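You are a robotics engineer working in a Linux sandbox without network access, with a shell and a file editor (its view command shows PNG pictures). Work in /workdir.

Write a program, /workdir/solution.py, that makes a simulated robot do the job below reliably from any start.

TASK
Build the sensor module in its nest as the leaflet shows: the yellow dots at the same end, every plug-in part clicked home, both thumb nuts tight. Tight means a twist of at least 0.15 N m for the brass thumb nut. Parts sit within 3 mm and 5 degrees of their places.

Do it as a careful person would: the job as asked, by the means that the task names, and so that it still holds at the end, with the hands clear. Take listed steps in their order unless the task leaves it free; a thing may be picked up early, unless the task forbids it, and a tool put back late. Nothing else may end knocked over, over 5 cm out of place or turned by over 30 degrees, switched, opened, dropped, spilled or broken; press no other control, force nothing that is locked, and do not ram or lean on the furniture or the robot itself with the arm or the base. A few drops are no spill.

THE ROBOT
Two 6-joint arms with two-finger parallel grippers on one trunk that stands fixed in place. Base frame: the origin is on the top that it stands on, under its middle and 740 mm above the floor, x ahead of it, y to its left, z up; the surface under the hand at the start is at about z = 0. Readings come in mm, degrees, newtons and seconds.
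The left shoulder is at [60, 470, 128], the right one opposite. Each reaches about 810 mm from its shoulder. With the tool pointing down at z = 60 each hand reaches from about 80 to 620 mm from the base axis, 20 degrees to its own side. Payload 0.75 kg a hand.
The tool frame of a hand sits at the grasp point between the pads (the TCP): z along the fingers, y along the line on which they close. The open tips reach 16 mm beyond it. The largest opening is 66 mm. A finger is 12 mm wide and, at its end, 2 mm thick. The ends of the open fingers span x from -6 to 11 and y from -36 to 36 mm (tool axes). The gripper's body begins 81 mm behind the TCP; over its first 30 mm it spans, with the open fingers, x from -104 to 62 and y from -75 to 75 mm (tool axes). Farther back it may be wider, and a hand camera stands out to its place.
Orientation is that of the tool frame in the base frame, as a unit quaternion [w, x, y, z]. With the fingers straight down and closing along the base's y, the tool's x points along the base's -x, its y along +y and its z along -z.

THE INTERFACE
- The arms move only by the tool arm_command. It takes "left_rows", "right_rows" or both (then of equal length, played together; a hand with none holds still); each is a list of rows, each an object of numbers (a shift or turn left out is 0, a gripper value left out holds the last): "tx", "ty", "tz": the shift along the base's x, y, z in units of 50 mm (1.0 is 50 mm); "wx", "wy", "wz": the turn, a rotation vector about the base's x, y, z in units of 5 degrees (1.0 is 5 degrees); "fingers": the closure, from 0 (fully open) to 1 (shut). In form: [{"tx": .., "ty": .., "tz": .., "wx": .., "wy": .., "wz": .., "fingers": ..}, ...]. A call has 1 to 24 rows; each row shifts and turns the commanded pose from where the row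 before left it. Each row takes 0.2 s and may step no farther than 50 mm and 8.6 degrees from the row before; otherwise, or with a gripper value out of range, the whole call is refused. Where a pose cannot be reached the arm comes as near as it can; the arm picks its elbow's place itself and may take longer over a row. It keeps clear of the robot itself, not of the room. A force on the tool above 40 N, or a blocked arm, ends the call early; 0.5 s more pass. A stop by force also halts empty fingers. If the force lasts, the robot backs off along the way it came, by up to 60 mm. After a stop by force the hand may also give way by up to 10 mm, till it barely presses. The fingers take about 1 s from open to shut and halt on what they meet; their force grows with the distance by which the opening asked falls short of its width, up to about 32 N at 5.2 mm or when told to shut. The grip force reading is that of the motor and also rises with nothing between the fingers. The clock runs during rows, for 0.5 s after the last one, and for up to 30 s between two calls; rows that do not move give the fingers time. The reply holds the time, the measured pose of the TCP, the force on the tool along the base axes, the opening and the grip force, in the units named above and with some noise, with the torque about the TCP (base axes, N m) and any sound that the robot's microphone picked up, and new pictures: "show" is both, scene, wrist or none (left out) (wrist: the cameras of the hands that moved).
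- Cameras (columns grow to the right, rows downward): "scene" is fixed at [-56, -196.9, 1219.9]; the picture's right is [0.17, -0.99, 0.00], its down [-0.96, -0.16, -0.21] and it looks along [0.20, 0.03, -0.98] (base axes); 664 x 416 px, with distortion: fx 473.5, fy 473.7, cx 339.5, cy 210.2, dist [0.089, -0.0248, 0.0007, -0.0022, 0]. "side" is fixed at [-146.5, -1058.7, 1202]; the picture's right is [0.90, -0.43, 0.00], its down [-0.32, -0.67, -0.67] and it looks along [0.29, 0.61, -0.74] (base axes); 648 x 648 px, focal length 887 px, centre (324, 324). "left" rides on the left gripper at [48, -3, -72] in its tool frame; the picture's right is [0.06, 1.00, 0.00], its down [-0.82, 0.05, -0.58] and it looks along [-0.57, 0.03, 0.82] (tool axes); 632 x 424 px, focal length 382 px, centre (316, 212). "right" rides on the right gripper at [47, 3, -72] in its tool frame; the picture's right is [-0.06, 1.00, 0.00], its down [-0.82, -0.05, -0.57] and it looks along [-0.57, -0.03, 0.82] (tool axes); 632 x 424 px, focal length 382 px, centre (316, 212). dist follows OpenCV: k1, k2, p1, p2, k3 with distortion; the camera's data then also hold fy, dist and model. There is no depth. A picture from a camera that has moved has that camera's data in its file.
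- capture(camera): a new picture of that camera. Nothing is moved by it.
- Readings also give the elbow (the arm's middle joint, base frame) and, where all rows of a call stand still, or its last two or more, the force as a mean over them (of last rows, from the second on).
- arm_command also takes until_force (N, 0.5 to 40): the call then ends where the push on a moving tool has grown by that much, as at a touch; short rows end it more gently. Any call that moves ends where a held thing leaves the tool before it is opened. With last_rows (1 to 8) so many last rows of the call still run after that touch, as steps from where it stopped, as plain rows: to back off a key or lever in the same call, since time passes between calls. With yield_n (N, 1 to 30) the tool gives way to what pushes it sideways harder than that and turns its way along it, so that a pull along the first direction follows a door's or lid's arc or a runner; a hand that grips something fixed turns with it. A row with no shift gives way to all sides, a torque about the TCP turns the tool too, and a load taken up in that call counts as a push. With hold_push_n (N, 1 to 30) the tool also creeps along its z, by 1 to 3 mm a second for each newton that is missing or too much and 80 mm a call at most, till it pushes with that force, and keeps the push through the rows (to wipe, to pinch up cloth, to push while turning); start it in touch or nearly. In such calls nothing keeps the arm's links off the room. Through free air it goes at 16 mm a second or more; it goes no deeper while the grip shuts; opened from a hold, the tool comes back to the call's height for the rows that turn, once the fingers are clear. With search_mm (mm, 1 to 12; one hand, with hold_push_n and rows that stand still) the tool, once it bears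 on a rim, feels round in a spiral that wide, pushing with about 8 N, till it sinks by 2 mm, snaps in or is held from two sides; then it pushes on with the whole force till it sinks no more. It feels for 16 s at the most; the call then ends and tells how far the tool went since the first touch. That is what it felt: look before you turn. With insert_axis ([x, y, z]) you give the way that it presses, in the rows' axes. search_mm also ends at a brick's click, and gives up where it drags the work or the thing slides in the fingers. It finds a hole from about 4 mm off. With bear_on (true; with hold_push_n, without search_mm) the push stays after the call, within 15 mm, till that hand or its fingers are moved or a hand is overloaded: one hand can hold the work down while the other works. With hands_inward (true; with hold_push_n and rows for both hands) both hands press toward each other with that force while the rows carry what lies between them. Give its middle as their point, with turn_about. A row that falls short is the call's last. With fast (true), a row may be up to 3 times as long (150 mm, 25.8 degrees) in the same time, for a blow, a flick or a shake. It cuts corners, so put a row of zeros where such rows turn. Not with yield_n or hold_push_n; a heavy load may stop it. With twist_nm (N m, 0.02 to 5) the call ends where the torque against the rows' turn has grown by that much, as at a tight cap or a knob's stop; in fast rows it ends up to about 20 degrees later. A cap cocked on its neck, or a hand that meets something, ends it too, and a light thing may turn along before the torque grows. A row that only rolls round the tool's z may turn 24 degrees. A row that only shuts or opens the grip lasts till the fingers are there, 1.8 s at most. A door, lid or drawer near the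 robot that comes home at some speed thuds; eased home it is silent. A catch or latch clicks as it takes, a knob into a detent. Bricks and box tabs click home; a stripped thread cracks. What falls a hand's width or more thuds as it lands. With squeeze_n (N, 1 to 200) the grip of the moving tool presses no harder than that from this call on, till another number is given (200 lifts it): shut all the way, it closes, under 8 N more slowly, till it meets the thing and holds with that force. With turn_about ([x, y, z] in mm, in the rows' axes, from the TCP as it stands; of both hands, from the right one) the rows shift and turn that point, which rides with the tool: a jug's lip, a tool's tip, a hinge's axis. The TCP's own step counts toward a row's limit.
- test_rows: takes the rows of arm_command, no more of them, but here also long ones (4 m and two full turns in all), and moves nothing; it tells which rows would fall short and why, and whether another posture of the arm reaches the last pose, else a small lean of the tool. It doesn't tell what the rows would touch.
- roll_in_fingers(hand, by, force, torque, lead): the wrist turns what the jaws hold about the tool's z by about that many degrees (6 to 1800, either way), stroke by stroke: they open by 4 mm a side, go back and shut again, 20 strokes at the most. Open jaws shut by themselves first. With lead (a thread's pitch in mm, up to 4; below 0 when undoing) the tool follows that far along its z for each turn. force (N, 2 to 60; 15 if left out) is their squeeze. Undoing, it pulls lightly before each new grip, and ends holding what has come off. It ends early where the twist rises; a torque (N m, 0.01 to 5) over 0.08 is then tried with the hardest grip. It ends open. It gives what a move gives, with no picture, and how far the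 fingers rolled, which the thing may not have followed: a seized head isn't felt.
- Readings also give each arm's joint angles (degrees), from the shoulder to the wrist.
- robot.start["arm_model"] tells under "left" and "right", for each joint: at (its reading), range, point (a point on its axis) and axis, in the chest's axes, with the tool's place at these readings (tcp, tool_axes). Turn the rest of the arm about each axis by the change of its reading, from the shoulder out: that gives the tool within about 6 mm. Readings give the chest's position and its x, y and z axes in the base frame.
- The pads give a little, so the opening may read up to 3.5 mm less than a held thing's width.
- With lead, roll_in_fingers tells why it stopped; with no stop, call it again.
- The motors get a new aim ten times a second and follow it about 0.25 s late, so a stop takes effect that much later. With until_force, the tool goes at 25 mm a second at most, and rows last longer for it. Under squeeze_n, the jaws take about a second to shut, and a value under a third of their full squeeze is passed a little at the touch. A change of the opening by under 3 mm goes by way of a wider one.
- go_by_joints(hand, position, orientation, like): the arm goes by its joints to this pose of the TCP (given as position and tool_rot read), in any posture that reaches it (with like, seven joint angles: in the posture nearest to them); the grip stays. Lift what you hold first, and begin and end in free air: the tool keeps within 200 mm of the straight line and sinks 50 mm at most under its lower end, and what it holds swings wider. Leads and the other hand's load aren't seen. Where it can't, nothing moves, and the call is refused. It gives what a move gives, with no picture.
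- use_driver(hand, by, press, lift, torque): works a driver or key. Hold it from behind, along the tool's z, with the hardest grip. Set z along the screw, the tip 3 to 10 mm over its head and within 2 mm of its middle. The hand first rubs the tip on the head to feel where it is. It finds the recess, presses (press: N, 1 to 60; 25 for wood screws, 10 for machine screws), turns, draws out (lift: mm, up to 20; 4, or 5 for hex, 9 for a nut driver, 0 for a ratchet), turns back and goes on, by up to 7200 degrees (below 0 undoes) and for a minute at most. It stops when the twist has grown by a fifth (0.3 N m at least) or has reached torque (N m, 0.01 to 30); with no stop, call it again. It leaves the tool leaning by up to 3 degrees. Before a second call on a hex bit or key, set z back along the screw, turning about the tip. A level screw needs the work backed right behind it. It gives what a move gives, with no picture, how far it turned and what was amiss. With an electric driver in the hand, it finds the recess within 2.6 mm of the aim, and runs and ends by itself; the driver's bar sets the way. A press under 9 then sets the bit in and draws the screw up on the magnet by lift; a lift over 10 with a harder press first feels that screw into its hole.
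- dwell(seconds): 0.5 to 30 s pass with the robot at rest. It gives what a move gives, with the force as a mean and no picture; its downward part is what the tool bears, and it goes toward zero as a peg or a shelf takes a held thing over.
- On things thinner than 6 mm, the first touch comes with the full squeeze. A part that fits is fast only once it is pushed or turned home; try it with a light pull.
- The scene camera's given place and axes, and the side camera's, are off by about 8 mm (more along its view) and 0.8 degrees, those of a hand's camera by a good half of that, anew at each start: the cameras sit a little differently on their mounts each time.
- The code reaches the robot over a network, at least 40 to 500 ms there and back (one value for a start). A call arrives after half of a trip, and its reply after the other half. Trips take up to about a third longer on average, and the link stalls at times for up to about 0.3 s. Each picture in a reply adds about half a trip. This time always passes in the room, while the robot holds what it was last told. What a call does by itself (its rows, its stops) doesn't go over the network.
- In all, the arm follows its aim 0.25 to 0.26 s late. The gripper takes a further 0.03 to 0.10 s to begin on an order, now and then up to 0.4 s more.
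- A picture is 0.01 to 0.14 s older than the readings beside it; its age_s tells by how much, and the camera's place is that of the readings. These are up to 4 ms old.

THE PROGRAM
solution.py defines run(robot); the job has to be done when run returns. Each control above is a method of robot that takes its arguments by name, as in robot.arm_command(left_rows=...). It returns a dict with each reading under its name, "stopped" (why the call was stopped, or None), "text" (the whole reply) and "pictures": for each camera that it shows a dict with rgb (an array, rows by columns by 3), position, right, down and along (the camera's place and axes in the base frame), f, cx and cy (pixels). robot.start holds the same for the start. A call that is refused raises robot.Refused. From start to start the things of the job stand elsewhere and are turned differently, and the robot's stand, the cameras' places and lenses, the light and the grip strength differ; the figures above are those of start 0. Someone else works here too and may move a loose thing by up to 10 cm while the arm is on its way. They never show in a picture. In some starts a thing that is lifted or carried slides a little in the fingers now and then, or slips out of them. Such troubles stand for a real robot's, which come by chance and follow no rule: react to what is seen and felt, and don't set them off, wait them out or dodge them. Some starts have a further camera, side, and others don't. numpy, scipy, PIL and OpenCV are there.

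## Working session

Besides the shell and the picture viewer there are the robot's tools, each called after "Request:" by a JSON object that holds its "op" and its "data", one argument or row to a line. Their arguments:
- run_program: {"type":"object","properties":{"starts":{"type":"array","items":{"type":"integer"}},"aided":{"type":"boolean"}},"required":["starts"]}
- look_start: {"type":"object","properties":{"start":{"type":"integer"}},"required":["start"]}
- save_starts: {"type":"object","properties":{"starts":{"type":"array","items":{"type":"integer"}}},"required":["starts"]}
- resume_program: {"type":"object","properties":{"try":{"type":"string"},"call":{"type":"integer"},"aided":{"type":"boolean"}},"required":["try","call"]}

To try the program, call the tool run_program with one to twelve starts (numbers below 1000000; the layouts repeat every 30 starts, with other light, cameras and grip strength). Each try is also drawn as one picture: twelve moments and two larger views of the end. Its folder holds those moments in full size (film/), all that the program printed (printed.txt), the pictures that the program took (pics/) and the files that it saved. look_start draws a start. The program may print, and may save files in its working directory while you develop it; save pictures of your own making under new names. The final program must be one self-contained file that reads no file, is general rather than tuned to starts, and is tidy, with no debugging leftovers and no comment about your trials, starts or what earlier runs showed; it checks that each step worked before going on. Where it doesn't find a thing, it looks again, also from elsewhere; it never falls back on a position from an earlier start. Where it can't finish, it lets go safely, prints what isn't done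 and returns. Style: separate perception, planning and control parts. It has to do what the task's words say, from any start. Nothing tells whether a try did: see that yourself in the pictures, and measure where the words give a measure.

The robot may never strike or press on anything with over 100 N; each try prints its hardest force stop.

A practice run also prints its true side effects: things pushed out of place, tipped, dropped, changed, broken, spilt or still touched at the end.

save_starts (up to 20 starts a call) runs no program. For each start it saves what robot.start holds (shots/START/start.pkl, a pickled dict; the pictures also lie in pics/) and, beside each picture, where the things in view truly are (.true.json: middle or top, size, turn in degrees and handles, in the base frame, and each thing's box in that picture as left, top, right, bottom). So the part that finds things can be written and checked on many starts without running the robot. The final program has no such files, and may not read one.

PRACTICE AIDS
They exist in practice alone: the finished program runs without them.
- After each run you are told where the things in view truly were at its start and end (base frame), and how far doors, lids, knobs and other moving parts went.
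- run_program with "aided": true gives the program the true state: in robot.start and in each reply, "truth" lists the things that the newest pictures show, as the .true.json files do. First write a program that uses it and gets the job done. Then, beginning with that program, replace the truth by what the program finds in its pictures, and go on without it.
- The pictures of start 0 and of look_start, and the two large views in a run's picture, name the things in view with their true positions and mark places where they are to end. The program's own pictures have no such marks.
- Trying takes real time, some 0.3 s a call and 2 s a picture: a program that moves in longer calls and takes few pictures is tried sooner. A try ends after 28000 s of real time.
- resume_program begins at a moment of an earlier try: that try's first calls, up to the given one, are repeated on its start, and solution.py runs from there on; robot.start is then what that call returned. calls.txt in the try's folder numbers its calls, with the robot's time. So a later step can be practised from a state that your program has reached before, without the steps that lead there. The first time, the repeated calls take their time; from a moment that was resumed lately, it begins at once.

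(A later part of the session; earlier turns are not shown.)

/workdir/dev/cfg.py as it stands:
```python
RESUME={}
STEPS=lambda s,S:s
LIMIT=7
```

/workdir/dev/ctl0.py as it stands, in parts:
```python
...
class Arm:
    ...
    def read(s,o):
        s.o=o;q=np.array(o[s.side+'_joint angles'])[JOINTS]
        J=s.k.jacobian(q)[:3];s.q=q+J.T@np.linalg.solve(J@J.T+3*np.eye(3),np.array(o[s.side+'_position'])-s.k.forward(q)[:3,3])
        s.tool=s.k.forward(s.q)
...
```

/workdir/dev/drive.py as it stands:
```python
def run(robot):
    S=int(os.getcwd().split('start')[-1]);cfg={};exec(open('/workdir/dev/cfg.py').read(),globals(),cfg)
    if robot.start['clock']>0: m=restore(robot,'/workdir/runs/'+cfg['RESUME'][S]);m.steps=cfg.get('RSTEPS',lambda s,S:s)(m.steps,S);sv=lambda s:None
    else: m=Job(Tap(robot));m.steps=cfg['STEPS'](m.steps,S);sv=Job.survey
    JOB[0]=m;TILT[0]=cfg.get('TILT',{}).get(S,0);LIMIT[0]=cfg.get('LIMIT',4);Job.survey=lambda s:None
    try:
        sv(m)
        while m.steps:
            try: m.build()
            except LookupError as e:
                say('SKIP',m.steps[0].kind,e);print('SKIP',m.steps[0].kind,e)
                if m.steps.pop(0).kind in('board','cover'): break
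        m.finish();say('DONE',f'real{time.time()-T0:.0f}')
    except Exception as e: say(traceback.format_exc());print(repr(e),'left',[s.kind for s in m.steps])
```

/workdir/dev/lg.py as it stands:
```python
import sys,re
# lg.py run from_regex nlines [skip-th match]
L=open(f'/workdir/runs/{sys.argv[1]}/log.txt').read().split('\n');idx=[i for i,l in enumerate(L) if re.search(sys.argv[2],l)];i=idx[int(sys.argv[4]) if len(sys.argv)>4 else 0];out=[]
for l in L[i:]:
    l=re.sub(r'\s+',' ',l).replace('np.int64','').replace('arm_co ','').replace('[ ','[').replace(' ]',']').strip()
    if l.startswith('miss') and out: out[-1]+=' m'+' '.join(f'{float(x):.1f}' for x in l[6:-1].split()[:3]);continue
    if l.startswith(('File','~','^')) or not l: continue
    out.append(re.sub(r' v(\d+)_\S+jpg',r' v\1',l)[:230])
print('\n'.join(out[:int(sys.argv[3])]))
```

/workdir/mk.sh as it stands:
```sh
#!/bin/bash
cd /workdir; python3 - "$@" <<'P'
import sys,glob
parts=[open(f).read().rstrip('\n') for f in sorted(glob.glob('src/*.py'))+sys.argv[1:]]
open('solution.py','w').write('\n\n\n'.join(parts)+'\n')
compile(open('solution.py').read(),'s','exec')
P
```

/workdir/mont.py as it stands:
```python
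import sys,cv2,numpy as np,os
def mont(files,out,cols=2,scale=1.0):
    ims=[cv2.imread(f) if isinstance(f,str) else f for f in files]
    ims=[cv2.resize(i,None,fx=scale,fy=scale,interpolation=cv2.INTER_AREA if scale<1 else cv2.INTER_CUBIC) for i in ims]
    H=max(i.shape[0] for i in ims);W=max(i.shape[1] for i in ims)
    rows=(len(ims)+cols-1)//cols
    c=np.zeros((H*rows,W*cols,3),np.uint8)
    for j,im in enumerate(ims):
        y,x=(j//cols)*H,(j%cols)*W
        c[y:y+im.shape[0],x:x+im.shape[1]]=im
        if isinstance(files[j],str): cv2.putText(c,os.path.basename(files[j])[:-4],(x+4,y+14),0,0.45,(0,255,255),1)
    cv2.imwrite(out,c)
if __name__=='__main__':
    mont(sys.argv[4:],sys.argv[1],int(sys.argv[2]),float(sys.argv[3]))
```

```bash
cd /workdir && ./mk.sh dev/harness.py dev/spy.py dev/drive.py && cp -r src bak/src08 && python3 -c "
import ast,sys
src=open('solution.py').read();t=ast.parse(src);print(len(src.splitlines()))"
```

```text
2455
```

Request:
{"op": "run_program", "data": {
  "starts": [13,20,24,25,26,27,29,1,3],
  "aided": true
}}

```text
start 13: the program ran to its end; ended at 1137 s after 456 calls; force stops 0; side effects: none; picture: runs/029_start13/film.png
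truly, at the start (base frame, mm): circuit board middle [95.0, -150.0, 5.0], turned 11.0 degrees; clear cover middle [465.0, -288.0, 28.0], turned -68.0 degrees; spacer middle [347.0, 602.0, 7.0], turned 74.0 degrees; spacer middle [577.0, 403.0, 7.0], turned 95.0 degrees; spacer middle [374.0, 195.0, 7.0], turned -116.0 degrees; spacer middle [178.0, 551.0, 7.0], turned -77.0 degrees; terminal plug middle [261.0, 597.0, 12.0], turned -152.0 degrees; blade fuse middle [549.0, 480.0, 5.0], turned 143.0 degrees; blade fuse middle [384.0, 114.0, 5.0], turned -40.0 degrees; relay middle [371.0, 396.0, 24.0], turned -125.0 degrees; red sensor card middle [235.0, 346.0, 25.0], turned -91.0 degrees; blue sensor card middle [298.0, 495.0, 25.0], turned -91.0 degrees; yellow sensor card middle [237.0, 446.0, 25.0], turned -91.0 degrees; terminal plug middle [363.0, 440.0, 20.0], turned 59.0 degrees; brass thumb nut middle [440.0, 586.0, 8.0], turned -36.0 degrees; brass thumb nut middle [535.0, 420.0, 8.0], turned -94.0 degrees
truly, at the end (base frame, mm): circuit board middle [270.0, 101.0, 47.0], turned -90.0 degrees; clear cover middle [270.0, 101.0, 56.0], turned -90.0 degrees; spacer middle [256.0, 184.0, 35.0], turned -18.0 degrees; spacer middle [256.0, 18.0, 35.0], turned -127.0 degrees; spacer middle [122.0, 530.0, 7.0], turned -77.0 degrees; terminal plug middle [270.0, 34.0, 57.0], turned 90.0 degrees; blade fuse middle [270.0, 129.0, 58.0], turned -90.0 degrees; blade fuse middle [269.0, 148.0, 58.0], turned -90.0 degrees; relay middle [270.0, 110.0, 61.0], turned -90.0 degrees; red sensor card middle [270.0, 91.0, 61.0], turned -91.0 degrees; blue sensor card middle [270.0, 72.0, 61.0], turned 90.0 degrees; yellow sensor card middle [269.0, 53.0, 61.0], turned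 -91.0 degrees; terminal plug middle [270.0, 167.0, 57.0], turned -90.0 degrees; brass thumb nut middle [271.0, 233.0, 41.0], turned -131.0 degrees; brass thumb nut middle [270.0, -31.0, 41.0], turned -40.0 degrees; kit board middle [308.0, 420.0, 8.0], turned -91.0 degrees
spacer: the spacer isn't where it was seen
SKIP spacer no spacer is to be seen
nut: the fingers lost the nut
nut: the right arm stopped: stopped in row 22 (right hand): the held thing left the tool; the commanded pose is now the measured one

start 20: the program ran to its end; ended at 1115 s after 439 calls; force stops 0; side effects: none; picture: runs/029_start20/film.png
truly, at the start (base frame, mm): circuit board middle [320.0, -208.0, 8.0], turned -65.0 degrees; clear cover middle [431.0, -488.0, 28.0], turned 59.0 degrees; spacer middle [137.0, 128.0, 15.0], turned -91.0 degrees; spacer middle [64.0, 90.0, 7.0], turned -136.0 degrees; spacer middle [385.0, -11.0, 7.0], turned -13.0 degrees; spacer middle [338.0, 12.0, 7.0], turned 38.0 degrees; terminal plug middle [221.0, 295.0, 20.0], turned -19.0 degrees; blade fuse middle [269.0, 331.0, 13.0], turned -78.0 degrees; blade fuse middle [144.0, 367.0, 5.0], turned -172.0 degrees; relay middle [343.0, 109.0, 16.0], turned -13.0 degrees; red sensor card middle [116.0, 160.0, 25.0], turned -94.0 degrees; blue sensor card middle [186.0, 306.0, 25.0], turned -94.0 degrees; yellow sensor card middle [123.0, 260.0, 25.0], turned -94.0 degrees; terminal plug middle [221.0, 173.0, 20.0], turned -54.0 degrees; brass thumb nut middle [496.0, 184.0, 8.0], turned -19.0 degrees; brass thumb nut middle [324.0, 63.0, 8.0], turned 0.0 degrees
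truly, at the end (base frame, mm): circuit board middle [220.0, -149.0, 47.0], turned -90.0 degrees; clear cover middle [220.0, -149.0, 55.0], turned -90.0 degrees; spacer middle [206.0, -232.0, 35.0], turned 90.0 degrees; spacer middle [235.0, -232.0, 35.0], turned 51.0 degrees; spacer middle [236.0, -66.0, 35.0], turned -159.0 degrees; spacer middle [206.0, -66.0, 35.0], turned -56.0 degrees; terminal plug middle [220.0, -215.0, 57.0], turned 90.0 degrees; blade fuse middle [220.0, -120.0, 58.0], turned -90.0 degrees; blade fuse middle [144.0, 367.0, 5.0], turned -172.0 degrees; relay middle [220.0, -139.0, 61.0], turned -90.0 degrees; red sensor card middle [220.0, -158.0, 61.0], turned 90.0 degrees; blue sensor card middle [220.0, -177.0, 61.0], turned 90.0 degrees; yellow sensor card middle [220.0, -196.0, 62.0], turned 90.0 degrees; terminal plug middle [220.0, -82.0, 57.0], turned -90.0 degrees; brass thumb nut middle [221.0, -281.0, 41.0], turned -48.0 degrees; brass thumb nut middle [221.0, -17.0, 41.0], turned 54.0 degrees
spacer: the spacer doesn't sit right
board: the board isn't where it was seen
fuse: no grasp brings the fuse to its place
fuse: no grasp brings the fuse to its place
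fuse: no grasp brings the fuse to its place
fuse: no grasp brings the fuse to its place
SKIP fuse skip
nut: the right arm stopped: stopped in row 22 (right hand): the held thing left the tool; the commanded pose is now the measured one

start 24: the program ran to its end; ended at 1172 s after 442 calls; force stops 0; side effects: none; picture: runs/029_start24/film.png
truly, at the start (base frame, mm): circuit board middle [96.0, -189.0, 5.0], turned -107.0 degrees; clear cover middle [447.0, -504.0, 28.0], turned -45.0 degrees; spacer middle [188.0, 113.0, 15.0], turned 107.0 degrees; spacer middle [149.0, 61.0, 7.0], turned -146.0 degrees; spacer middle [400.0, -97.0, 7.0], turned 121.0 degrees; spacer middle [74.0, -41.0, 7.0], turned -5.0 degrees; terminal plug middle [178.0, 207.0, 20.0], turned 107.0 degrees; blade fuse middle [493.0, 208.0, 5.0], turned 20.0 degrees; blade fuse middle [357.0, -137.0, 5.0], turned -72.0 degrees; relay middle [396.0, 209.0, 7.0], turned 167.0 degrees; red sensor card middle [186.0, 141.0, 25.0], turned -80.0 degrees; blue sensor card middle [218.0, 300.0, 25.0], turned -80.0 degrees; yellow sensor card middle [168.0, 240.0, 25.0], turned -80.0 degrees; terminal plug middle [236.0, 201.0, 21.0], turned -80.0 degrees; brass thumb nut middle [280.0, 275.0, 16.0], turned -110.0 degrees; brass thumb nut middle [318.0, -1.0, 8.0], turned -168.0 degrees
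truly, at the end (base frame, mm): circuit board middle [220.0, -150.0, 47.0], turned -90.0 degrees; clear cover middle [220.0, -150.0, 55.0], turned 90.0 degrees; spacer middle [205.0, -232.0, 35.0], turned 91.0 degrees; spacer middle [206.0, -67.0, 35.0], turned -11.0 degrees; spacer middle [235.0, -232.0, 35.0], turned -18.0 degrees; spacer middle [236.0, -67.0, 35.0], turned 9.0 degrees; terminal plug middle [220.0, -216.0, 57.0], turned 91.0 degrees; blade fuse middle [220.0, -102.0, 58.0], turned -90.0 degrees; blade fuse middle [220.0, -121.0, 58.0], turned -90.0 degrees; relay middle [220.0, -140.0, 61.0], turned 90.0 degrees; red sensor card middle [220.0, -159.0, 61.0], turned -90.0 degrees; blue sensor card middle [220.0, -178.0, 61.0], turned 90.0 degrees; yellow sensor card middle [220.0, -197.0, 61.0], turned -90.0 degrees; terminal plug middle [220.0, -83.0, 58.0], turned -90.0 degrees; brass thumb nut middle [221.0, -17.0, 41.0], turned 53.0 degrees; brass thumb nut middle [220.0, -281.0, 41.0], turned -16.0 degrees
relay: the relay isn't where it was seen

start 25: the program ran to its end; ended at 1231 s after 482 calls; force stops 0; side effects: none; picture: runs/029_start25/film.png
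truly, at the start (base frame, mm): circuit board middle [148.0, -274.0, 5.0], turned -68.0 degrees; clear cover middle [502.0, -398.0, 28.0], turned 157.0 degrees; spacer middle [480.0, 446.0, 7.0], turned -148.0 degrees; spacer middle [358.0, -28.0, 7.0], turned -24.0 degrees; spacer middle [411.0, 417.0, 15.0], turned -82.0 degrees; spacer middle [283.0, 375.0, 15.0], turned 163.0 degrees; terminal plug middle [339.0, 347.0, 15.0], turned -8.0 degrees; blade fuse middle [135.0, 65.0, 5.0], turned -5.0 degrees; blade fuse middle [399.0, -124.0, 5.0], turned 58.0 degrees; relay middle [314.0, 485.0, 14.0], turned -179.0 degrees; red sensor card middle [248.0, 250.0, 25.0], turned -88.0 degrees; blue sensor card middle [301.0, 402.0, 25.0], turned -88.0 degrees; yellow sensor card middle [244.0, 350.0, 25.0], turned -88.0 degrees; terminal plug middle [257.0, 191.0, 7.0], turned -107.0 degrees; brass thumb nut middle [513.0, 208.0, 8.0], turned -105.0 degrees; brass thumb nut middle [456.0, 162.0, 8.0], turned -115.0 degrees
truly, at the end (base frame, mm): circuit board middle [269.0, -1.0, 47.0], turned -90.0 degrees; clear cover middle [269.0, -2.0, 55.0], turned -90.0 degrees; spacer middle [284.0, -84.0, 35.0], turned -106.0 degrees; spacer middle [256.0, 82.0, 35.0], turned -12.0 degrees; spacer middle [254.0, -84.0, 35.0], turned -51.0 degrees; spacer middle [285.0, 82.0, 35.0], turned -18.0 degrees; terminal plug middle [269.0, 65.0, 57.0], turned -91.0 degrees; blade fuse middle [269.0, 46.0, 58.0], turned -90.0 degrees; blade fuse middle [269.0, 27.0, 58.0], turned -90.0 degrees; relay middle [269.0, 8.0, 61.0], turned 90.0 degrees; red sensor card middle [269.0, -11.0, 61.0], turned 89.0 degrees; blue sensor card middle [269.0, -30.0, 61.0], turned 90.0 degrees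; yellow sensor card middle [269.0, -49.0, 61.0], turned 89.0 degrees; terminal plug middle [269.0, -68.0, 57.0], turned 89.0 degrees; brass thumb nut middle [271.0, 131.0, 41.0], turned 167.0 degrees; brass thumb nut middle [269.0, -133.0, 41.0], turned -16.0 degrees

start 26: the program ran to its end; ended at 1018 s after 395 calls; force stops 0; side effects: none; picture: runs/029_start26/film.png
truly, at the start (base frame, mm): circuit board middle [110.0, -247.0, 5.0], turned -73.0 degrees; clear cover middle [515.0, -345.0, 28.0], turned 136.0 degrees; spacer middle [92.0, 318.0, 7.0], turned 56.0 degrees; spacer middle [274.0, 502.0, 7.0], turned -22.0 degrees; spacer middle [486.0, 470.0, 7.0], turned 52.0 degrees; spacer middle [414.0, 316.0, 15.0], turned -97.0 degrees; terminal plug middle [321.0, 332.0, 20.0], turned 16.0 degrees; blade fuse middle [46.0, 98.0, 5.0], turned 78.0 degrees; blade fuse middle [550.0, 268.0, 5.0], turned -29.0 degrees; relay middle [423.0, 64.0, 16.0], turned -26.0 degrees; red sensor card middle [240.0, 255.0, 25.0], turned -90.0 degrees; blue sensor card middle [300.0, 405.0, 25.0], turned -90.0 degrees; yellow sensor card middle [240.0, 355.0, 25.0], turned -90.0 degrees; terminal plug middle [372.0, 189.0, 7.0], turned -129.0 degrees; brass thumb nut middle [563.0, 389.0, 8.0], turned -58.0 degrees; brass thumb nut middle [477.0, 305.0, 8.0], turned 47.0 degrees
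truly, at the end (base frame, mm): circuit board middle [270.0, 0.0, 47.0], turned -90.0 degrees; clear cover middle [270.0, 0.0, 55.0], turned -90.0 degrees; spacer middle [256.0, 83.0, 35.0], turned 46.0 degrees; spacer middle [256.0, -82.0, 35.0], turned 52.0 degrees; spacer middle [285.0, -82.0, 35.0], turned -60.0 degrees; spacer middle [286.0, 83.0, 35.0], turned 163.0 degrees; terminal plug middle [270.0, 67.0, 57.0], turned -90.0 degrees; blade fuse middle [270.0, 29.0, 58.0], turned -90.0 degrees; blade fuse middle [550.0, 268.0, 5.0], turned -29.0 degrees; relay middle [270.0, 10.0, 61.0], turned -90.0 degrees; red sensor card middle [270.0, -9.0, 61.0], turned 90.0 degrees; blue sensor card middle [270.0, -28.0, 61.0], turned 90.0 degrees; yellow sensor card middle [270.0, -47.0, 61.0], turned 90.0 degrees; terminal plug middle [270.0, -66.0, 57.0], turned -90.0 degrees; brass thumb nut middle [271.0, -131.0, 41.0], turned 161.0 degrees; brass thumb nut middle [271.0, 133.0, 41.0], turned 157.0 degrees
fuse: no grasp brings the fuse to its place
fuse: no grasp brings the fuse to its place
fuse: no grasp brings the fuse to its place
SKIP fuse skip

start 27: the program ran to its end; ended at 1049 s after 415 calls; force stops 0; side effects: none; picture: runs/029_start27/film.png
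truly, at the start (base frame, mm): circuit board middle [109.0, -228.0, 5.0], turned -124.0 degrees; clear cover middle [392.0, -195.0, 28.0], turned -72.0 degrees; spacer middle [134.0, 269.0, 7.0], turned -134.0 degrees; spacer middle [226.0, 290.0, 7.0], turned -151.0 degrees; spacer middle [346.0, 11.0, 7.0], turned 124.0 degrees; spacer middle [182.0, -42.0, 7.0], turned -124.0 degrees; terminal plug middle [372.0, 407.0, 20.0], turned -51.0 degrees; blade fuse middle [102.0, 14.0, 5.0], turned 14.0 degrees; blade fuse middle [407.0, 63.0, 5.0], turned 158.0 degrees; relay middle [154.0, 346.0, 16.0], turned 129.0 degrees; red sensor card middle [285.0, 224.0, 25.0], turned -90.0 degrees; blue sensor card middle [345.0, 374.0, 25.0], turned -90.0 degrees; yellow sensor card middle [285.0, 324.0, 25.0], turned -90.0 degrees; terminal plug middle [345.0, 274.0, 21.0], turned -90.0 degrees; brass thumb nut middle [419.0, 372.0, 16.0], turned 162.0 degrees; brass thumb nut middle [452.0, 222.0, 16.0], turned 48.0 degrees
truly, at the end (base frame, mm): circuit board middle [271.0, -49.0, 47.0], turned -90.0 degrees; clear cover middle [271.0, -50.0, 56.0], turned 90.0 degrees; spacer middle [285.0, -132.0, 35.0], turned 91.0 degrees; spacer middle [255.0, -132.0, 35.0], turned -20.0 degrees; spacer middle [256.0, 34.0, 35.0], turned 52.0 degrees; spacer middle [285.0, 34.0, 35.0], turned -88.0 degrees; terminal plug middle [270.0, -115.0, 57.0], turned 89.0 degrees; blade fuse middle [271.0, -20.0, 58.0], turned -90.0 degrees; blade fuse middle [271.0, -1.0, 58.0], turned -90.0 degrees; relay middle [271.0, -39.0, 61.0], turned -91.0 degrees; red sensor card middle [271.0, -58.0, 62.0], turned 89.0 degrees; blue sensor card middle [271.0, -77.0, 62.0], turned 90.0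 degrees; yellow sensor card middle [271.0, -96.0, 61.0], turned 89.0 degrees; terminal plug middle [271.0, 18.0, 57.0], turned -91.0 degrees; brass thumb nut middle [271.0, 83.0, 41.0], turned 5.0 degrees; brass thumb nut middle [270.0, -181.0, 41.0], turned 111.0 degrees

start 29: the program ran to its end; ended at 1248 s after 468 calls; force stops 0; side effects: none; picture: runs/029_start29/film.png
truly, at the start (base frame, mm): circuit board middle [400.0, -239.0, 5.0], turned 78.0 degrees; clear cover middle [456.0, -502.0, 28.0], turned -28.0 degrees; spacer middle [383.0, 33.0, 7.0], turned -155.0 degrees; spacer middle [358.0, -18.0, 7.0], turned -112.0 degrees; spacer middle [552.0, 228.0, 7.0], turned -151.0 degrees; spacer middle [284.0, 363.0, 7.0], turned 150.0 degrees; terminal plug middle [321.0, 272.0, 20.0], turned 156.0 degrees; blade fuse middle [367.0, 397.0, 5.0], turned 163.0 degrees; blade fuse middle [176.0, -53.0, 5.0], turned -106.0 degrees; relay middle [154.0, 235.0, 16.0], turned -138.0 degrees; red sensor card middle [240.0, 155.0, 25.0], turned -90.0 degrees; blue sensor card middle [300.0, 305.0, 25.0], turned -90.0 degrees; yellow sensor card middle [240.0, 255.0, 25.0], turned -90.0 degrees; terminal plug middle [55.0, 71.0, 12.0], turned -132.0 degrees; brass thumb nut middle [373.0, 286.0, 16.0], turned 149.0 degrees; brass thumb nut middle [387.0, 240.0, 16.0], turned -51.0 degrees
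truly, at the end (base frame, mm): circuit board middle [269.0, -100.0, 47.0], turned -90.0 degrees; clear cover middle [269.0, -99.0, 56.0], turned 90.0 degrees; spacer middle [254.0, -182.0, 35.0], turned -94.0 degrees; spacer middle [255.0, -17.0, 35.0], turned 63.0 degrees; spacer middle [284.0, -182.0, 35.0], turned 125.0 degrees; spacer middle [285.0, -17.0, 35.0], turned -122.0 degrees; terminal plug middle [269.0, -34.0, 57.0], turned -91.0 degrees; blade fuse middle [269.0, -72.0, 58.0], turned -90.0 degrees; blade fuse middle [269.0, -53.0, 58.0], turned -90.0 degrees; relay middle [269.0, -91.0, 61.0], turned 89.0 degrees; red sensor card middle [270.0, -110.0, 61.0], turned 90.0 degrees; blue sensor card middle [270.0, -129.0, 61.0], turned 89.0 degrees; yellow sensor card middle [270.0, -148.0, 61.0], turned 89.0 degrees; terminal plug middle [269.0, -167.0, 57.0], turned 89.0 degrees; brass thumb nut middle [271.0, 32.0, 41.0], turned 79.0 degrees; brass thumb nut middle [269.0, -231.0, 41.0], turned -27.0 degrees
spacer: the spacer isn't where it was seen
board: the board has slipped
board: the board has slipped

start 1: the program ran to its end; ended at 1155 s after 480 calls; force stops 0; side effects: none; picture: runs/029_start1/film.png
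truly, at the start (base frame, mm): circuit board middle [22.0, -265.0, 5.0], turned -149.0 degrees; clear cover middle [330.0, -477.0, 28.0], turned -88.0 degrees; spacer middle [533.0, 148.0, 7.0], turned 42.0 degrees; spacer middle [368.0, -157.0, 7.0], turned 98.0 degrees; spacer middle [72.0, 197.0, 7.0], turned -34.0 degrees; spacer middle [302.0, -200.0, 7.0], turned -21.0 degrees; terminal plug middle [332.0, 172.0, 20.0], turned 94.0 degrees; blade fuse middle [222.0, 344.0, 5.0], turned 78.0 degrees; blade fuse middle [359.0, 14.0, 5.0], turned 161.0 degrees; relay middle [335.0, 277.0, 24.0], turned -129.0 degrees; red sensor card middle [190.0, 105.0, 25.0], turned -90.0 degrees; blue sensor card middle [250.0, 255.0, 25.0], turned -90.0 degrees; yellow sensor card middle [190.0, 205.0, 25.0], turned -90.0 degrees; terminal plug middle [346.0, 138.0, 20.0], turned 50.0 degrees; brass thumb nut middle [462.0, 82.0, 8.0], turned 147.0 degrees; brass thumb nut middle [368.0, -69.0, 8.0], turned 111.0 degrees
truly, at the end (base frame, mm): circuit board middle [219.0, -150.0, 47.0], turned -90.0 degrees; clear cover middle [219.0, -150.0, 55.0], turned 90.0 degrees; spacer middle [235.0, -67.0, 35.0], turned -28.0 degrees; spacer middle [204.0, -232.0, 35.0], turned 23.0 degrees; spacer middle [206.0, -66.0, 35.0], turned -91.0 degrees; terminal plug middle [219.0, -83.0, 57.0], turned 90.0 degrees; blade fuse middle [220.0, -102.0, 58.0], turned -90.0 degrees; blade fuse middle [219.0, -121.0, 58.0], turned -90.0 degrees; relay middle [219.0, -140.0, 61.0], turned 89.0 degrees; red sensor card middle [219.0, -159.0, 61.0], turned -90.0 degrees; blue sensor card middle [219.0, -178.0, 61.0], turned 90.0 degrees; yellow sensor card middle [219.0, -197.0, 61.0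], turned -90.0 degrees; terminal plug middle [219.0, -216.0, 57.0], turned 90.0 degrees; brass thumb nut middle [221.0, -17.0, 41.0], turned -154.0 degrees; brass thumb nut middle [219.0, -281.0, 41.0], turned 94.0 degrees; board rest middle [200.0, -480.0, 7.0], turned -90.0 degrees
fuse: the left arm stopped: out of reach
fuse: the left arm stopped: out of reach
plug: the plug isn't where it was seen
nut: the right arm stopped: stopped in row 7 (right hand): the held thing left the tool; the commanded pose is now the measured one
nut: the left arm stopped: stopped in row 10 (left hand): the held thing left the tool; the commanded pose is now the measured one

start 3: the program ran to its end; ended at 1211 s after 505 calls; force stops 0; side effects: none; picture: runs/029_start3/film.png
truly, at the start (base frame, mm): circuit board middle [8.0, -250.0, 5.0], turned 92.0 degrees; clear cover middle [340.0, -293.0, 28.0], turned 96.0 degrees; spacer middle [313.0, 140.0, 7.0], turned 76.0 degrees; spacer middle [371.0, 453.0, 7.0], turned 19.0 degrees; spacer middle [418.0, 104.0, 7.0], turned 147.0 degrees; spacer middle [307.0, -38.0, 7.0], turned -153.0 degrees; terminal plug middle [301.0, 304.0, 20.0], turned -9.0 degrees; blade fuse middle [210.0, 186.0, 13.0], turned 104.0 degrees; blade fuse middle [373.0, -72.0, 5.0], turned 137.0 degrees; relay middle [197.0, 282.0, 24.0], turned -32.0 degrees; red sensor card middle [169.0, 224.0, 25.0], turned -95.0 degrees; blue sensor card middle [243.0, 368.0, 25.0], turned -95.0 degrees; yellow sensor card middle [179.0, 323.0, 25.0], turned -95.0 degrees; terminal plug middle [284.0, 150.0, 7.0], turned 102.0 degrees; brass thumb nut middle [486.0, 298.0, 8.0], turned 171.0 degrees; brass thumb nut middle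 [362.0, 91.0, 8.0], turned 135.0 degrees
truly, at the end (base frame, mm): circuit board middle [219.0, -50.0, 47.0], turned -90.0 degrees; clear cover middle [220.0, -50.0, 56.0], turned 89.0 degrees; spacer middle [234.0, -132.0, 35.0], turned -171.0 degrees; spacer middle [235.0, 33.0, 35.0], turned -84.0 degrees; spacer middle [204.0, -132.0, 35.0], turned -27.0 degrees; spacer middle [205.0, 34.0, 35.0], turned 121.0 degrees; terminal plug middle [219.0, -116.0, 57.0], turned -90.0 degrees; blade fuse middle [219.0, -2.0, 58.0], turned -90.0 degrees; blade fuse middle [219.0, -21.0, 58.0], turned -90.0 degrees; relay middle [219.0, -40.0, 61.0], turned 90.0 degrees; red sensor card middle [219.0, -59.0, 61.0], turned 89.0 degrees; blue sensor card middle [219.0, -78.0, 61.0], turned 89.0 degrees; yellow sensor card middle [219.0, -97.0, 61.0], turned 90.0 degrees; terminal plug middle [219.0, 17.0, 57.0], turned 89.0 degrees; brass thumb nut middle [221.0, 83.0, 41.0], turned -37.0 degrees; brass thumb nut middle [219.0, -181.0, 41.0], turned 143.0 degrees
spacer: the spacer doesn't sit right
relay: the relay isn't where it was seen
```

```bash
cd /workdir; python3 dev/lg.py 029_start13 'SETBACK' 30 0 | cut -c1-220; echo; grep -n "=====\|CHECKPOINT\|SETBACK\|inspected\|SKIP" runs/029_start13/log.txt | head -30 | cut -c1-200
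```

```text
SETBACK the spacer isn't where it was seen
#31 t88.0 l r1 [182.9 553.7 39.3] w 34.0 F [-2. -0. 1.]
#32 t90.1 l r7 [307.7 582. 147.9] w 66.1 F [-9. -4. -3.]
inspected spacer ('[346.7 602.2 0.] tilt0.0 yaw-0.0', 0.1) was [346. 601. 7.] v004
TRUE [347.0, 602.0, 7.0] tilt 0 yaw 74.0 [0.0, 14.0]
plan left 0 0 final cost0.0+2.5 open26,26 tilt0,0 cpu0.2
#33 t93.2 l r7 [351.5 600.4 39.5] w 25.9 F [2. 2. 7.]
fit refit spacer sup0.59 n88 [-0.5 0.7 0.4 -0.1 0.1 -0.] v005
#34 t94.4 l r2 [350.6 602.1 35.] w 25.9 F [2. 1. 7.] m-0.2 0.2 1.4
#35 t95.5 l r2 [351.1 602. 20.] w 25.9 F [3. 2. 7.] m0.4 0.2 0.7
#36 t96.7 l r1 [350.5 601.7 18.6] w 10.6 F [2. 0. 8.]
#37 t98.5 l r5 [349.6 601.4 47.9] w 10.6 F [0. -1. -10.]
follow l0.69
fit hand spacer sup0.33 n108 [-0.2 0. 0.2 0.1 -0. -0.] v006
#38 t104.0 l r19 [255.2 181.2 80.7] w 10.6 F [3. -1. 7.]
follow l0.55
fit sight housing sup0.59 n684 [0.7 0.2 1.1 0.2 0.2 0.2] v007
#39 t106.1 l r2 [254.3 179.8 72.2] w 10.6 F [2. -0. 7.] m-0.5 -0.6 0.8
#40 t107.1 l r2 [255.2 181. 71.8] w 10.6 F [-8. 10. -2.] m0.4 0.6 0.4
#41 t108.2 l r2 [255.1 180.7 71.] w 10.6 F [3. -2. 6.] m0.3 0.3 -0.4
#42 t109.6 l r4 [254.5 180.1 61.5] w 10.6 F [3. -2. 6.] m-0.2 -0.3 14.1
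ENTER (0, 0) True [-0.2 -0.3 14.1]
#43 t110.9 l r3 [254.5 180.3 46.7] w 10.6 F [1. -1. 7.] m-0.2 -0.1 -0.7
#44 t112.0 l r1 [254.2 181.1 44.9] w 25.6 F [2. -3. 5.]
#45 t113.6 l r5 [253.4 181.6 71.8] w 25.6 F [1. 1. -11.]
fit confirm spacer sup0.44 n79 [-0.3 0.3 -0.1 -0. -0.1 -0.] v008
TRUE [255.0, 183.0, 35.0] tilt 0 yaw -18.0 [28.0, 42.0]
CHECKPOINT 45 spacer
===== spacer t114 cpu20 real147 rss373
#46 t118.4 l r18 [142. 526.7 147.4] w 65.5 F [8. 5. 5.]

29:CHECKPOINT 28 spacer
30:===== spacer t70 cpu16 real98 rss372
33:  inspected spacer ('[177.9 549.8   0. ] tilt0.0 yaw0.0', 0.07) was [178. 549.   7.] v002_inspect_spacer.jpg
38:SETBACK the spacer isn't where it was seen
41:  inspected spacer ('[346.7 602.2   0. ] tilt0.0 yaw-0.0', 0.1) was [346. 601.   7.] v004_inspect_spacer.jpg
72:CHECKPOINT 45 spacer
73:===== spacer t114 cpu20 real147 rss373
77:  inspected spacer None was [178. 550.   7.] v011_inspect_spacer.jpg
83:  inspected spacer ('[374.3 196.3   0. ] tilt0.0 yaw-0.0', 0.07) was [374. 197.   7.] v012_inspect_spacer.jpg
116:CHECKPOINT 64 spacer
117:===== spacer t158 cpu24 real191 rss373
119:  inspected spacer ('[576.5 405.4   0. ] tilt0.0 yaw0.0', 0.09) was [577. 405.   7.] v017_inspect_spacer.jpg
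156:CHECKPOINT 82 spacer
157:===== spacer t195 cpu27 real235 rss373
192:SKIP spacer no spacer is to be seen
193:CHECKPOINT 116 board
194:===== board t264 cpu39 real323 rss374
197:  inspected board ('[  96.6 -149.4    0.8] tilt0.2 yaw11.5', 0.0) was [  96. -150.    5.] v022_inspect_board.jpg
230:CHECKPOINT 133 red card
231:===== red card t308 cpu41 real383 rss374
236:  inspected red card ('[235.  346.5   8. ] tilt0.1 yaw87.9', 0.19) was [234. 346.  24.] v029_inspect_red_card.jpg
277:CHECKPOINT 153 blue card
278:===== blue card t347 cpu44 real445 rss374
281:  inspected blue card ('[298.2 495.2   8. ] tilt0.1 yaw88.5', 0.13) was [297. 494.  24.] v036_inspect_blue_card.jpg
323:CHECKPOINT 172 yellow card
324:===== yellow card t388 cpu47 real528 rss374
327:  inspected yellow card ('[234.5 445.7   8. ] tilt0.2 yaw86.7', 0.21) was [237. 445.  24.] v043_inspect_yellow_card.jpg
372:CHECKPOINT 192 relay
373:===== relay t426 cpu50 real600 rss374
376:  inspected relay ('[367.8 397.6   8. ] tilt0.5 yaw54.7', 0.06) was [370. 396.  23.] v050_inspect_relay.jpg
```

```bash
cd /workdir && cat dev/rec.py dev/t47.py; cat src/d1_kinematics.py; for s in 20 26; do grep -n "=====\|CHECKPOINT\|SETBACK\|inspected\|SKIP\|plan " runs/029_start$s/log.txt | grep -B3 -A8 "no grasp" | head -24| cut -c1-200; done
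```

```text
from off import *
_J={}
def J(run):
    if run not in _J: _J[run]=job(run)
    return _J[run]
def records(run,tag,kind=''):
    "fit records of a run: (name, rec)"
    out=[]
    for f in sorted(glob.glob(f'/workdir/runs/{run}/v*_{tag}_{kind}*.jpg')):
        p=f'/workdir/runs/{run}/shots/'+os.path.basename(f)[:4]+'.fit'
        if os.path.exists(p): r=pickle.load(open(p,'rb'));r['run']=run;r['name']=os.path.basename(f)[:4];out.append(r)
    return out
def reply(run,n):
    while not os.path.exists(f'/workdir/runs/{run}/shots/{n}.pkl'): n-=1
    o=pickle.load(open(f'/workdir/runs/{run}/shots/{n}.pkl','rb'))
    for p in o['pictures'].values(): p['rgb']=cv2.imdecode(p['rgb'],1)
    return o
def shot_of(run,n):
    o=reply(run,n);side=list(o['pictures'])[0];a=J(run).arms[side=='right'];a.take(o);s=a.shot();s.truth=o.get('truth',[]);return s
def parts(r):
    s=shot_of(r['run'],r['n']);k,F,l=r['thing'];return s,Thing(k,F,light=l),[Thing(a,b) for a,b in r['others']]
def over(view,things,others=(),box=(190,165,440,415),z=2):
    im=cv2.resize(np.ascontiguousarray(view.rgb.clip(0,255).astype(np.uint8)[...,::-1]),None,fx=z,fy=z,interpolation=cv2.INTER_CUBIC)
    for k,t in enumerate(things):
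        for u,v in (outline(view,t,others).pixels+.5)*z-.5: cv2.circle(im,(int(round(u*4)),int(round(v*4))),4,[(255,0,255),(0,255,255),(0,0,255)][k%3],-1,cv2.LINE_AA,2)
    im=im[::-1,::-1]
    return np.ascontiguousarray(im if box is None else im[int(box[1]*z):int(box[3]*z),int(box[0]*z):int(box[2]*z)])
def sheet(ims,cols,path='/tmp/m.png',labels=None):
    ims=[i.copy() for i in ims]
    for i,l in zip(ims,labels or []): cv2.putText(i,l,(3,14),0,.45,(0,255,255),1,cv2.LINE_AA)
    ims+= [np.zeros_like(ims[0])]*(-len(ims)%cols)
    cv2.imwrite(path,np.vstack([np.hstack(ims[i:i+cols]) for i in range(0,len(ims),cols)]))
from rec import *
m=job(sys.argv[1]);b=m.bench.of_kind('board')[0];print(fmt(b.frame),b.frame[:3,2]);T=m.terrain(b)
print([(t.kind,t.middle.round()) for t in m.bench.loose if t.middle[1]<0])
tk=holds(m.arms,b,T);print('takes',{(k[0][0],k[1],int(k[2])):round(h.cost,1) for k,h in tk.items()})
seat=m.steps[0];g=m.bench.built_in('housing').frame@seat.frame
st=holds(m.arms,Thing('board',g),T,True);print('seats',{(k[0][0],k[1],int(k[2])):round(h.cost,1) for k,h in st.items()})
for a in m.arms:
  k=a.kinematics
  for name,gr,w in grasps('board'):
    t=b.frame@gr
    if -t[2,2]>.6 and k.solve(t,-50) is not None: print(a.side[0],name[0],int(name[1]),k.solve(t,-50).round(),k.solve(t) is not None,T.room(settled(t,w,T),w,43),(settled(t,w,T)-t)[2,3].round(1))
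# =============================================================================
# Planning: the arm's kinematics
# =============================================================================

JOINTS = [0, 1, 3, 4, 5, 6]


class Kinematics:
    """One arm as its motors read it: waist, shoulder, elbow and a roll-pitch-roll wrist."""

    RESERVE = np.array([[2, -2], [2, -2], [22, -2], [2, -2], [8, -2], [2, -2]])

    def __init__(self, start, side):
        model = start["arm_model"][side]
        points = np.array(model["point"])[JOINTS]
        at = np.array(model["at"])[JOINTS]
        way = float(np.sign(model["axis"][0][2]))
        self.signs = np.array([way, 1, 1, way, 1, way])
        self.shoulder = points[1] + np.round(start["chest position"])
        upper = points[2] - points[1]
        self.upper = norm(upper)
        self.crank = float(np.degrees(np.arcsin(
            upper @ turn(Z * way * at[0])[:, 0] / self.upper))) - at[1]
        self.fore = norm(points[4] - points[2])
        self.hand = norm(np.array(model["tcp"]) - points[4])
        self.limits = np.array(model["range"])[JOINTS] + [1.0, -1.0]
        self.limits[2] = 11.0, 156.0
        self.limits[4, 0] = 6.0

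    def chain(self, joints):
        """The elbow's and the wrist's place, the joints' axes and the tool's pose."""
        q = np.asarray(joints) * self.signs
        waist = turn(Z * q[0])
        elbow = self.shoulder + self.upper * (waist @ turn(Y * (q[1] + self.crank))[:, 2])
        fore = waist @ turn(Y * (q[1] + q[2]))
        wrist = elbow + self.fore * fore[:, 2]
        rolled = fore @ turn(Z * q[3])
        rotation = rolled @ turn(Y * q[4]) @ turn(Z * q[5])
        axes = np.array([Z, waist[:, 1], waist[:, 1], fore[:, 2], rolled[:, 1], rotation[:, 2]])
        tool = pose(wrist + self.hand * rotation[:, 2], rotation)
        return elbow, wrist, axes * self.signs[:, None], tool

    def forward(self, joints):
        return self.chain(joints)[3]

    def jacobian(self, joints):
        """The tool's shift (mm) and turn (degrees) for a degree at each joint."""
        elbow, wrist, axes, tool = self.chain(joints)
        levers = tool[:3, 3] - np.array([self.shoulder, self.shoulder, elbow, wrist, wrist, wrist])
        return np.vstack([np.radians(np.cross(axes, levers)).T, axes.T])

    def solve(self, tool, reserve=1.0):
        """The elbow-up joint angles for a pose, or None; plans keep a reserve to the joints' limits."""
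        wrist = tool[:3, 3] - self.hand * tool[:3, 2] - self.shoulder
        cosine = (wrist @ wrist - self.upper ** 2 - self.fore ** 2) / (2 * self.upper * self.fore)
        if abs(cosine) > 1:
            return None
        bend = np.arccos(cosine)
        lean = np.arctan2(np.hypot(wrist[0], wrist[1]), wrist[2]) - np.arctan2(
            self.fore * np.sin(bend), self.upper + self.fore * cosine)
        waist = heading(wrist)
        rest = (turn(Z * waist) @ turn(Y * np.degrees(lean + bend))).T @ tool[:3, :3]
        joints = self.signs * [
            waist, np.degrees(lean) - self.crank, np.degrees(bend) + self.crank,
            heading(rest[:, 2]), angle_between(rest[:, 2], Z), heading([-rest[2, 0], rest[2, 1]])]
        return joints if self.room(joints, reserve) >= 0 else None

    def room(self, joints, reserve=1.0):
        """How far the nearest joint is from its limit; with the shoulder leaning back, the elbow may fold less."""
        low, high = (self.limits + reserve * self.RESERVE).T
        high[2] -= min(max(-26 - joints[1], 0), 8)
        return float(min((joints - low).min(), (high - joints).min()))

    def weight(self, joints):
        """The torque (N m) that the links' weight puts on each joint."""
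        elbow, wrist, axes, tool = self.chain(joints)
        pivots = np.array([self.shoulder, self.shoulder, elbow, wrist, wrist, wrist])
        links = ((0.3 * self.shoulder + 0.7 * elbow, 7.7, 2), ((elbow + wrist) / 2, 7.2, 4),
                 (wrist + tool[:3, :3] @ [-5, 0, 75], 7.4, 6))
        torques = np.zeros(6)
        for centre, load, count in links:
            levers = (centre - pivots[:count]) / 1000
            torques[:count] += load * (axes[:count, 1] * levers[:, 0] - axes[:count, 0] * levers[:, 1])
        return torques
447:CHECKPOINT 212 fuse
448:===== fuse t473 cpu58 real705 rss372
451:  inspected fuse ('[150.7 374.3   4.2] tilt90.2 yaw62.8', 0.35) was [142. 366.   4.] v066_inspect_fuse.jpg
453:SETBACK no grasp brings the fuse to its place
456:  inspected fuse ('[254.6 332.   12.2] tilt90.1 yaw-164.8', 0.29) was [267. 332.  12.] v068_inspect_fuse.jpg
458:  plan left 0 42 final cost4.6+4.0 open40,40 tilt48,42 cpu0.0
503:CHECKPOINT 235 fuse
504:===== fuse t524 cpu63 real793 rss372
507:  inspected fuse ('[151.  374.4   4.2] tilt90.2 yaw74.7', 0.35) was [141. 366.   4.] v075_inspect_fuse.jpg
509:SETBACK no grasp brings the fuse to its place
512:  inspected fuse ('[150.7 374.2   4.1] tilt90.2 yaw44.4', 0.35) was [142. 366.   4.] v077_inspect_fuse.jpg
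514:SETBACK no grasp brings the fuse to its place
517:  inspected fuse ('[150.8 374.4   4.2] tilt90.2 yaw70.6', 0.35) was [141. 366.   4.] v079_inspect_fuse.jpg
519:SETBACK no grasp brings the fuse to its place
520:SKIP fuse skip
521:CHECKPOINT 238 plug
522:===== plug t533 cpu67 real805 rss372
525:  inspected plug ('[217.3 171.7   7.9] tilt0.1 yaw125.8', 0.14) was [218. 172.  20.] v081_inspect_plug.jpg
527:  plan left 0 -10 final cost0.2+0.2 open42,42 tilt10,10 cpu0.0
570:CHECKPOINT 258 plug
571:===== plug t569 cpu70 real872 rss372
574:  inspected plug ('[218.  296.7   7.8] tilt0.1 yaw160.1', 0.14) was [218. 294.  19.] v088_inspect_plug.jpg
443:CHECKPOINT 205 fuse
444:===== fuse t439 cpu49 real671 rss374
446:  inspected fuse ('[535.7 275.5   4. ] tilt89.9 yaw-85.8', 0.26) was [544. 271.   4.] v061_inspect_fuse.jpg
448:SETBACK no grasp brings the fuse to its place
450:  inspected fuse ('[536. 275.   4.] tilt89.9 yaw-76.9', 0.28) was [547. 269.   4.] v062_inspect_fuse.jpg
452:SETBACK no grasp brings the fuse to its place
454:  inspected fuse ('[535.9 274.9   4. ] tilt89.9 yaw-85.4', 0.27) was [547. 269.   4.] v063_inspect_fuse.jpg
456:SETBACK no grasp brings the fuse to its place
457:SKIP fuse skip
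458:CHECKPOINT 208 plug
459:===== plug t448 cpu53 real685 rss374
462:  inspected plug ('[315.6 335.3   8. ] tilt0.3 yaw14.3', 0.15) was [317. 335.  19.] v065_inspect_plug.jpg
464:  plan left 0 0 final cost0.0+0.0 open42,42 tilt0,0 cpu0.0
503:CHECKPOINT 226 plug
504:===== plug t483 cpu57 real754 rss374
507:  inspected plug ('[370.2 202.9   6.4] tilt89.9 yaw-71.8', 0.13) was [368. 191.   7.] v072_inspect_plug.jpg
```

```bash
cd /workdir && cat dev/off.py; ls runs/029_start13/v01*; python3 mont.py /tmp/m.png 2 0.5 runs/029_start13/v011_inspect_spacer.jpg runs/029_start20/v066_inspect_fuse.jpg runs/029_start26/v061_inspect_fuse.jpg runs/029_start13/v002_inspect_spacer.jpg
```

```text
from lib import *
import os,re,json
_c=os.getcwd();os.chdir('/tmp');exec(open('/workdir/dev/harness.py').read());os.chdir(_c)
def job(run,n=None):
    ck=sorted(int(f[3:-4]) for f in os.listdir(f'/workdir/runs/{run}') if f.startswith('ck_'));return Un(open(f'/workdir/runs/{run}/ck_{n or ck[-1]}.pkl','rb')).load()
def shots(run,m):
    "call number -> Shot"
    W={int(a):float(b) for a,b in re.findall(r'^#(\d+) .*? w ([\d.]+) F',open(f'/workdir/runs/{run}/log.txt').read(),re.M)};out={}
    for f in sorted(glob.glob(f'/workdir/runs/{run}/pics/*_left.json')+glob.glob(f'/workdir/runs/{run}/pics/*_right.json')):
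        n,side=os.path.basename(f)[:-5].split('_');n=int(n);out[n]=(f,side,W.get(n,66))
    return out
def load(m,entry):
    f,side,w=entry;p=json.load(open(f));p=p.get('camera',p);a=m.arms[side=='right'];p['rgb']=cv2.imread(f[:-5]+'.png')[...,::-1].copy()
    for k,al in (('f','focal'),): 
        if k not in p: p[k]=p[al]
    return Shot(a,p,a.kinematics.solve(camera_frame(p)@inverse(a.given_mount),-5),w)
runs/029_start13/v010_inspect_spacer.jpg
runs/029_start13/v011_inspect_spacer.jpg
runs/029_start13/v012_inspect_spacer.jpg
runs/029_start13/v013_refit_spacer.jpg
runs/029_start13/v014_hand_spacer.jpg
runs/029_start13/v015_sight_housing.jpg
runs/029_start13/v016_confirm_spacer.jpg
runs/029_start13/v017_inspect_spacer.jpg
runs/029_start13/v018_refit_spacer.jpg
runs/029_start13/v019_hand_spacer.jpg
```

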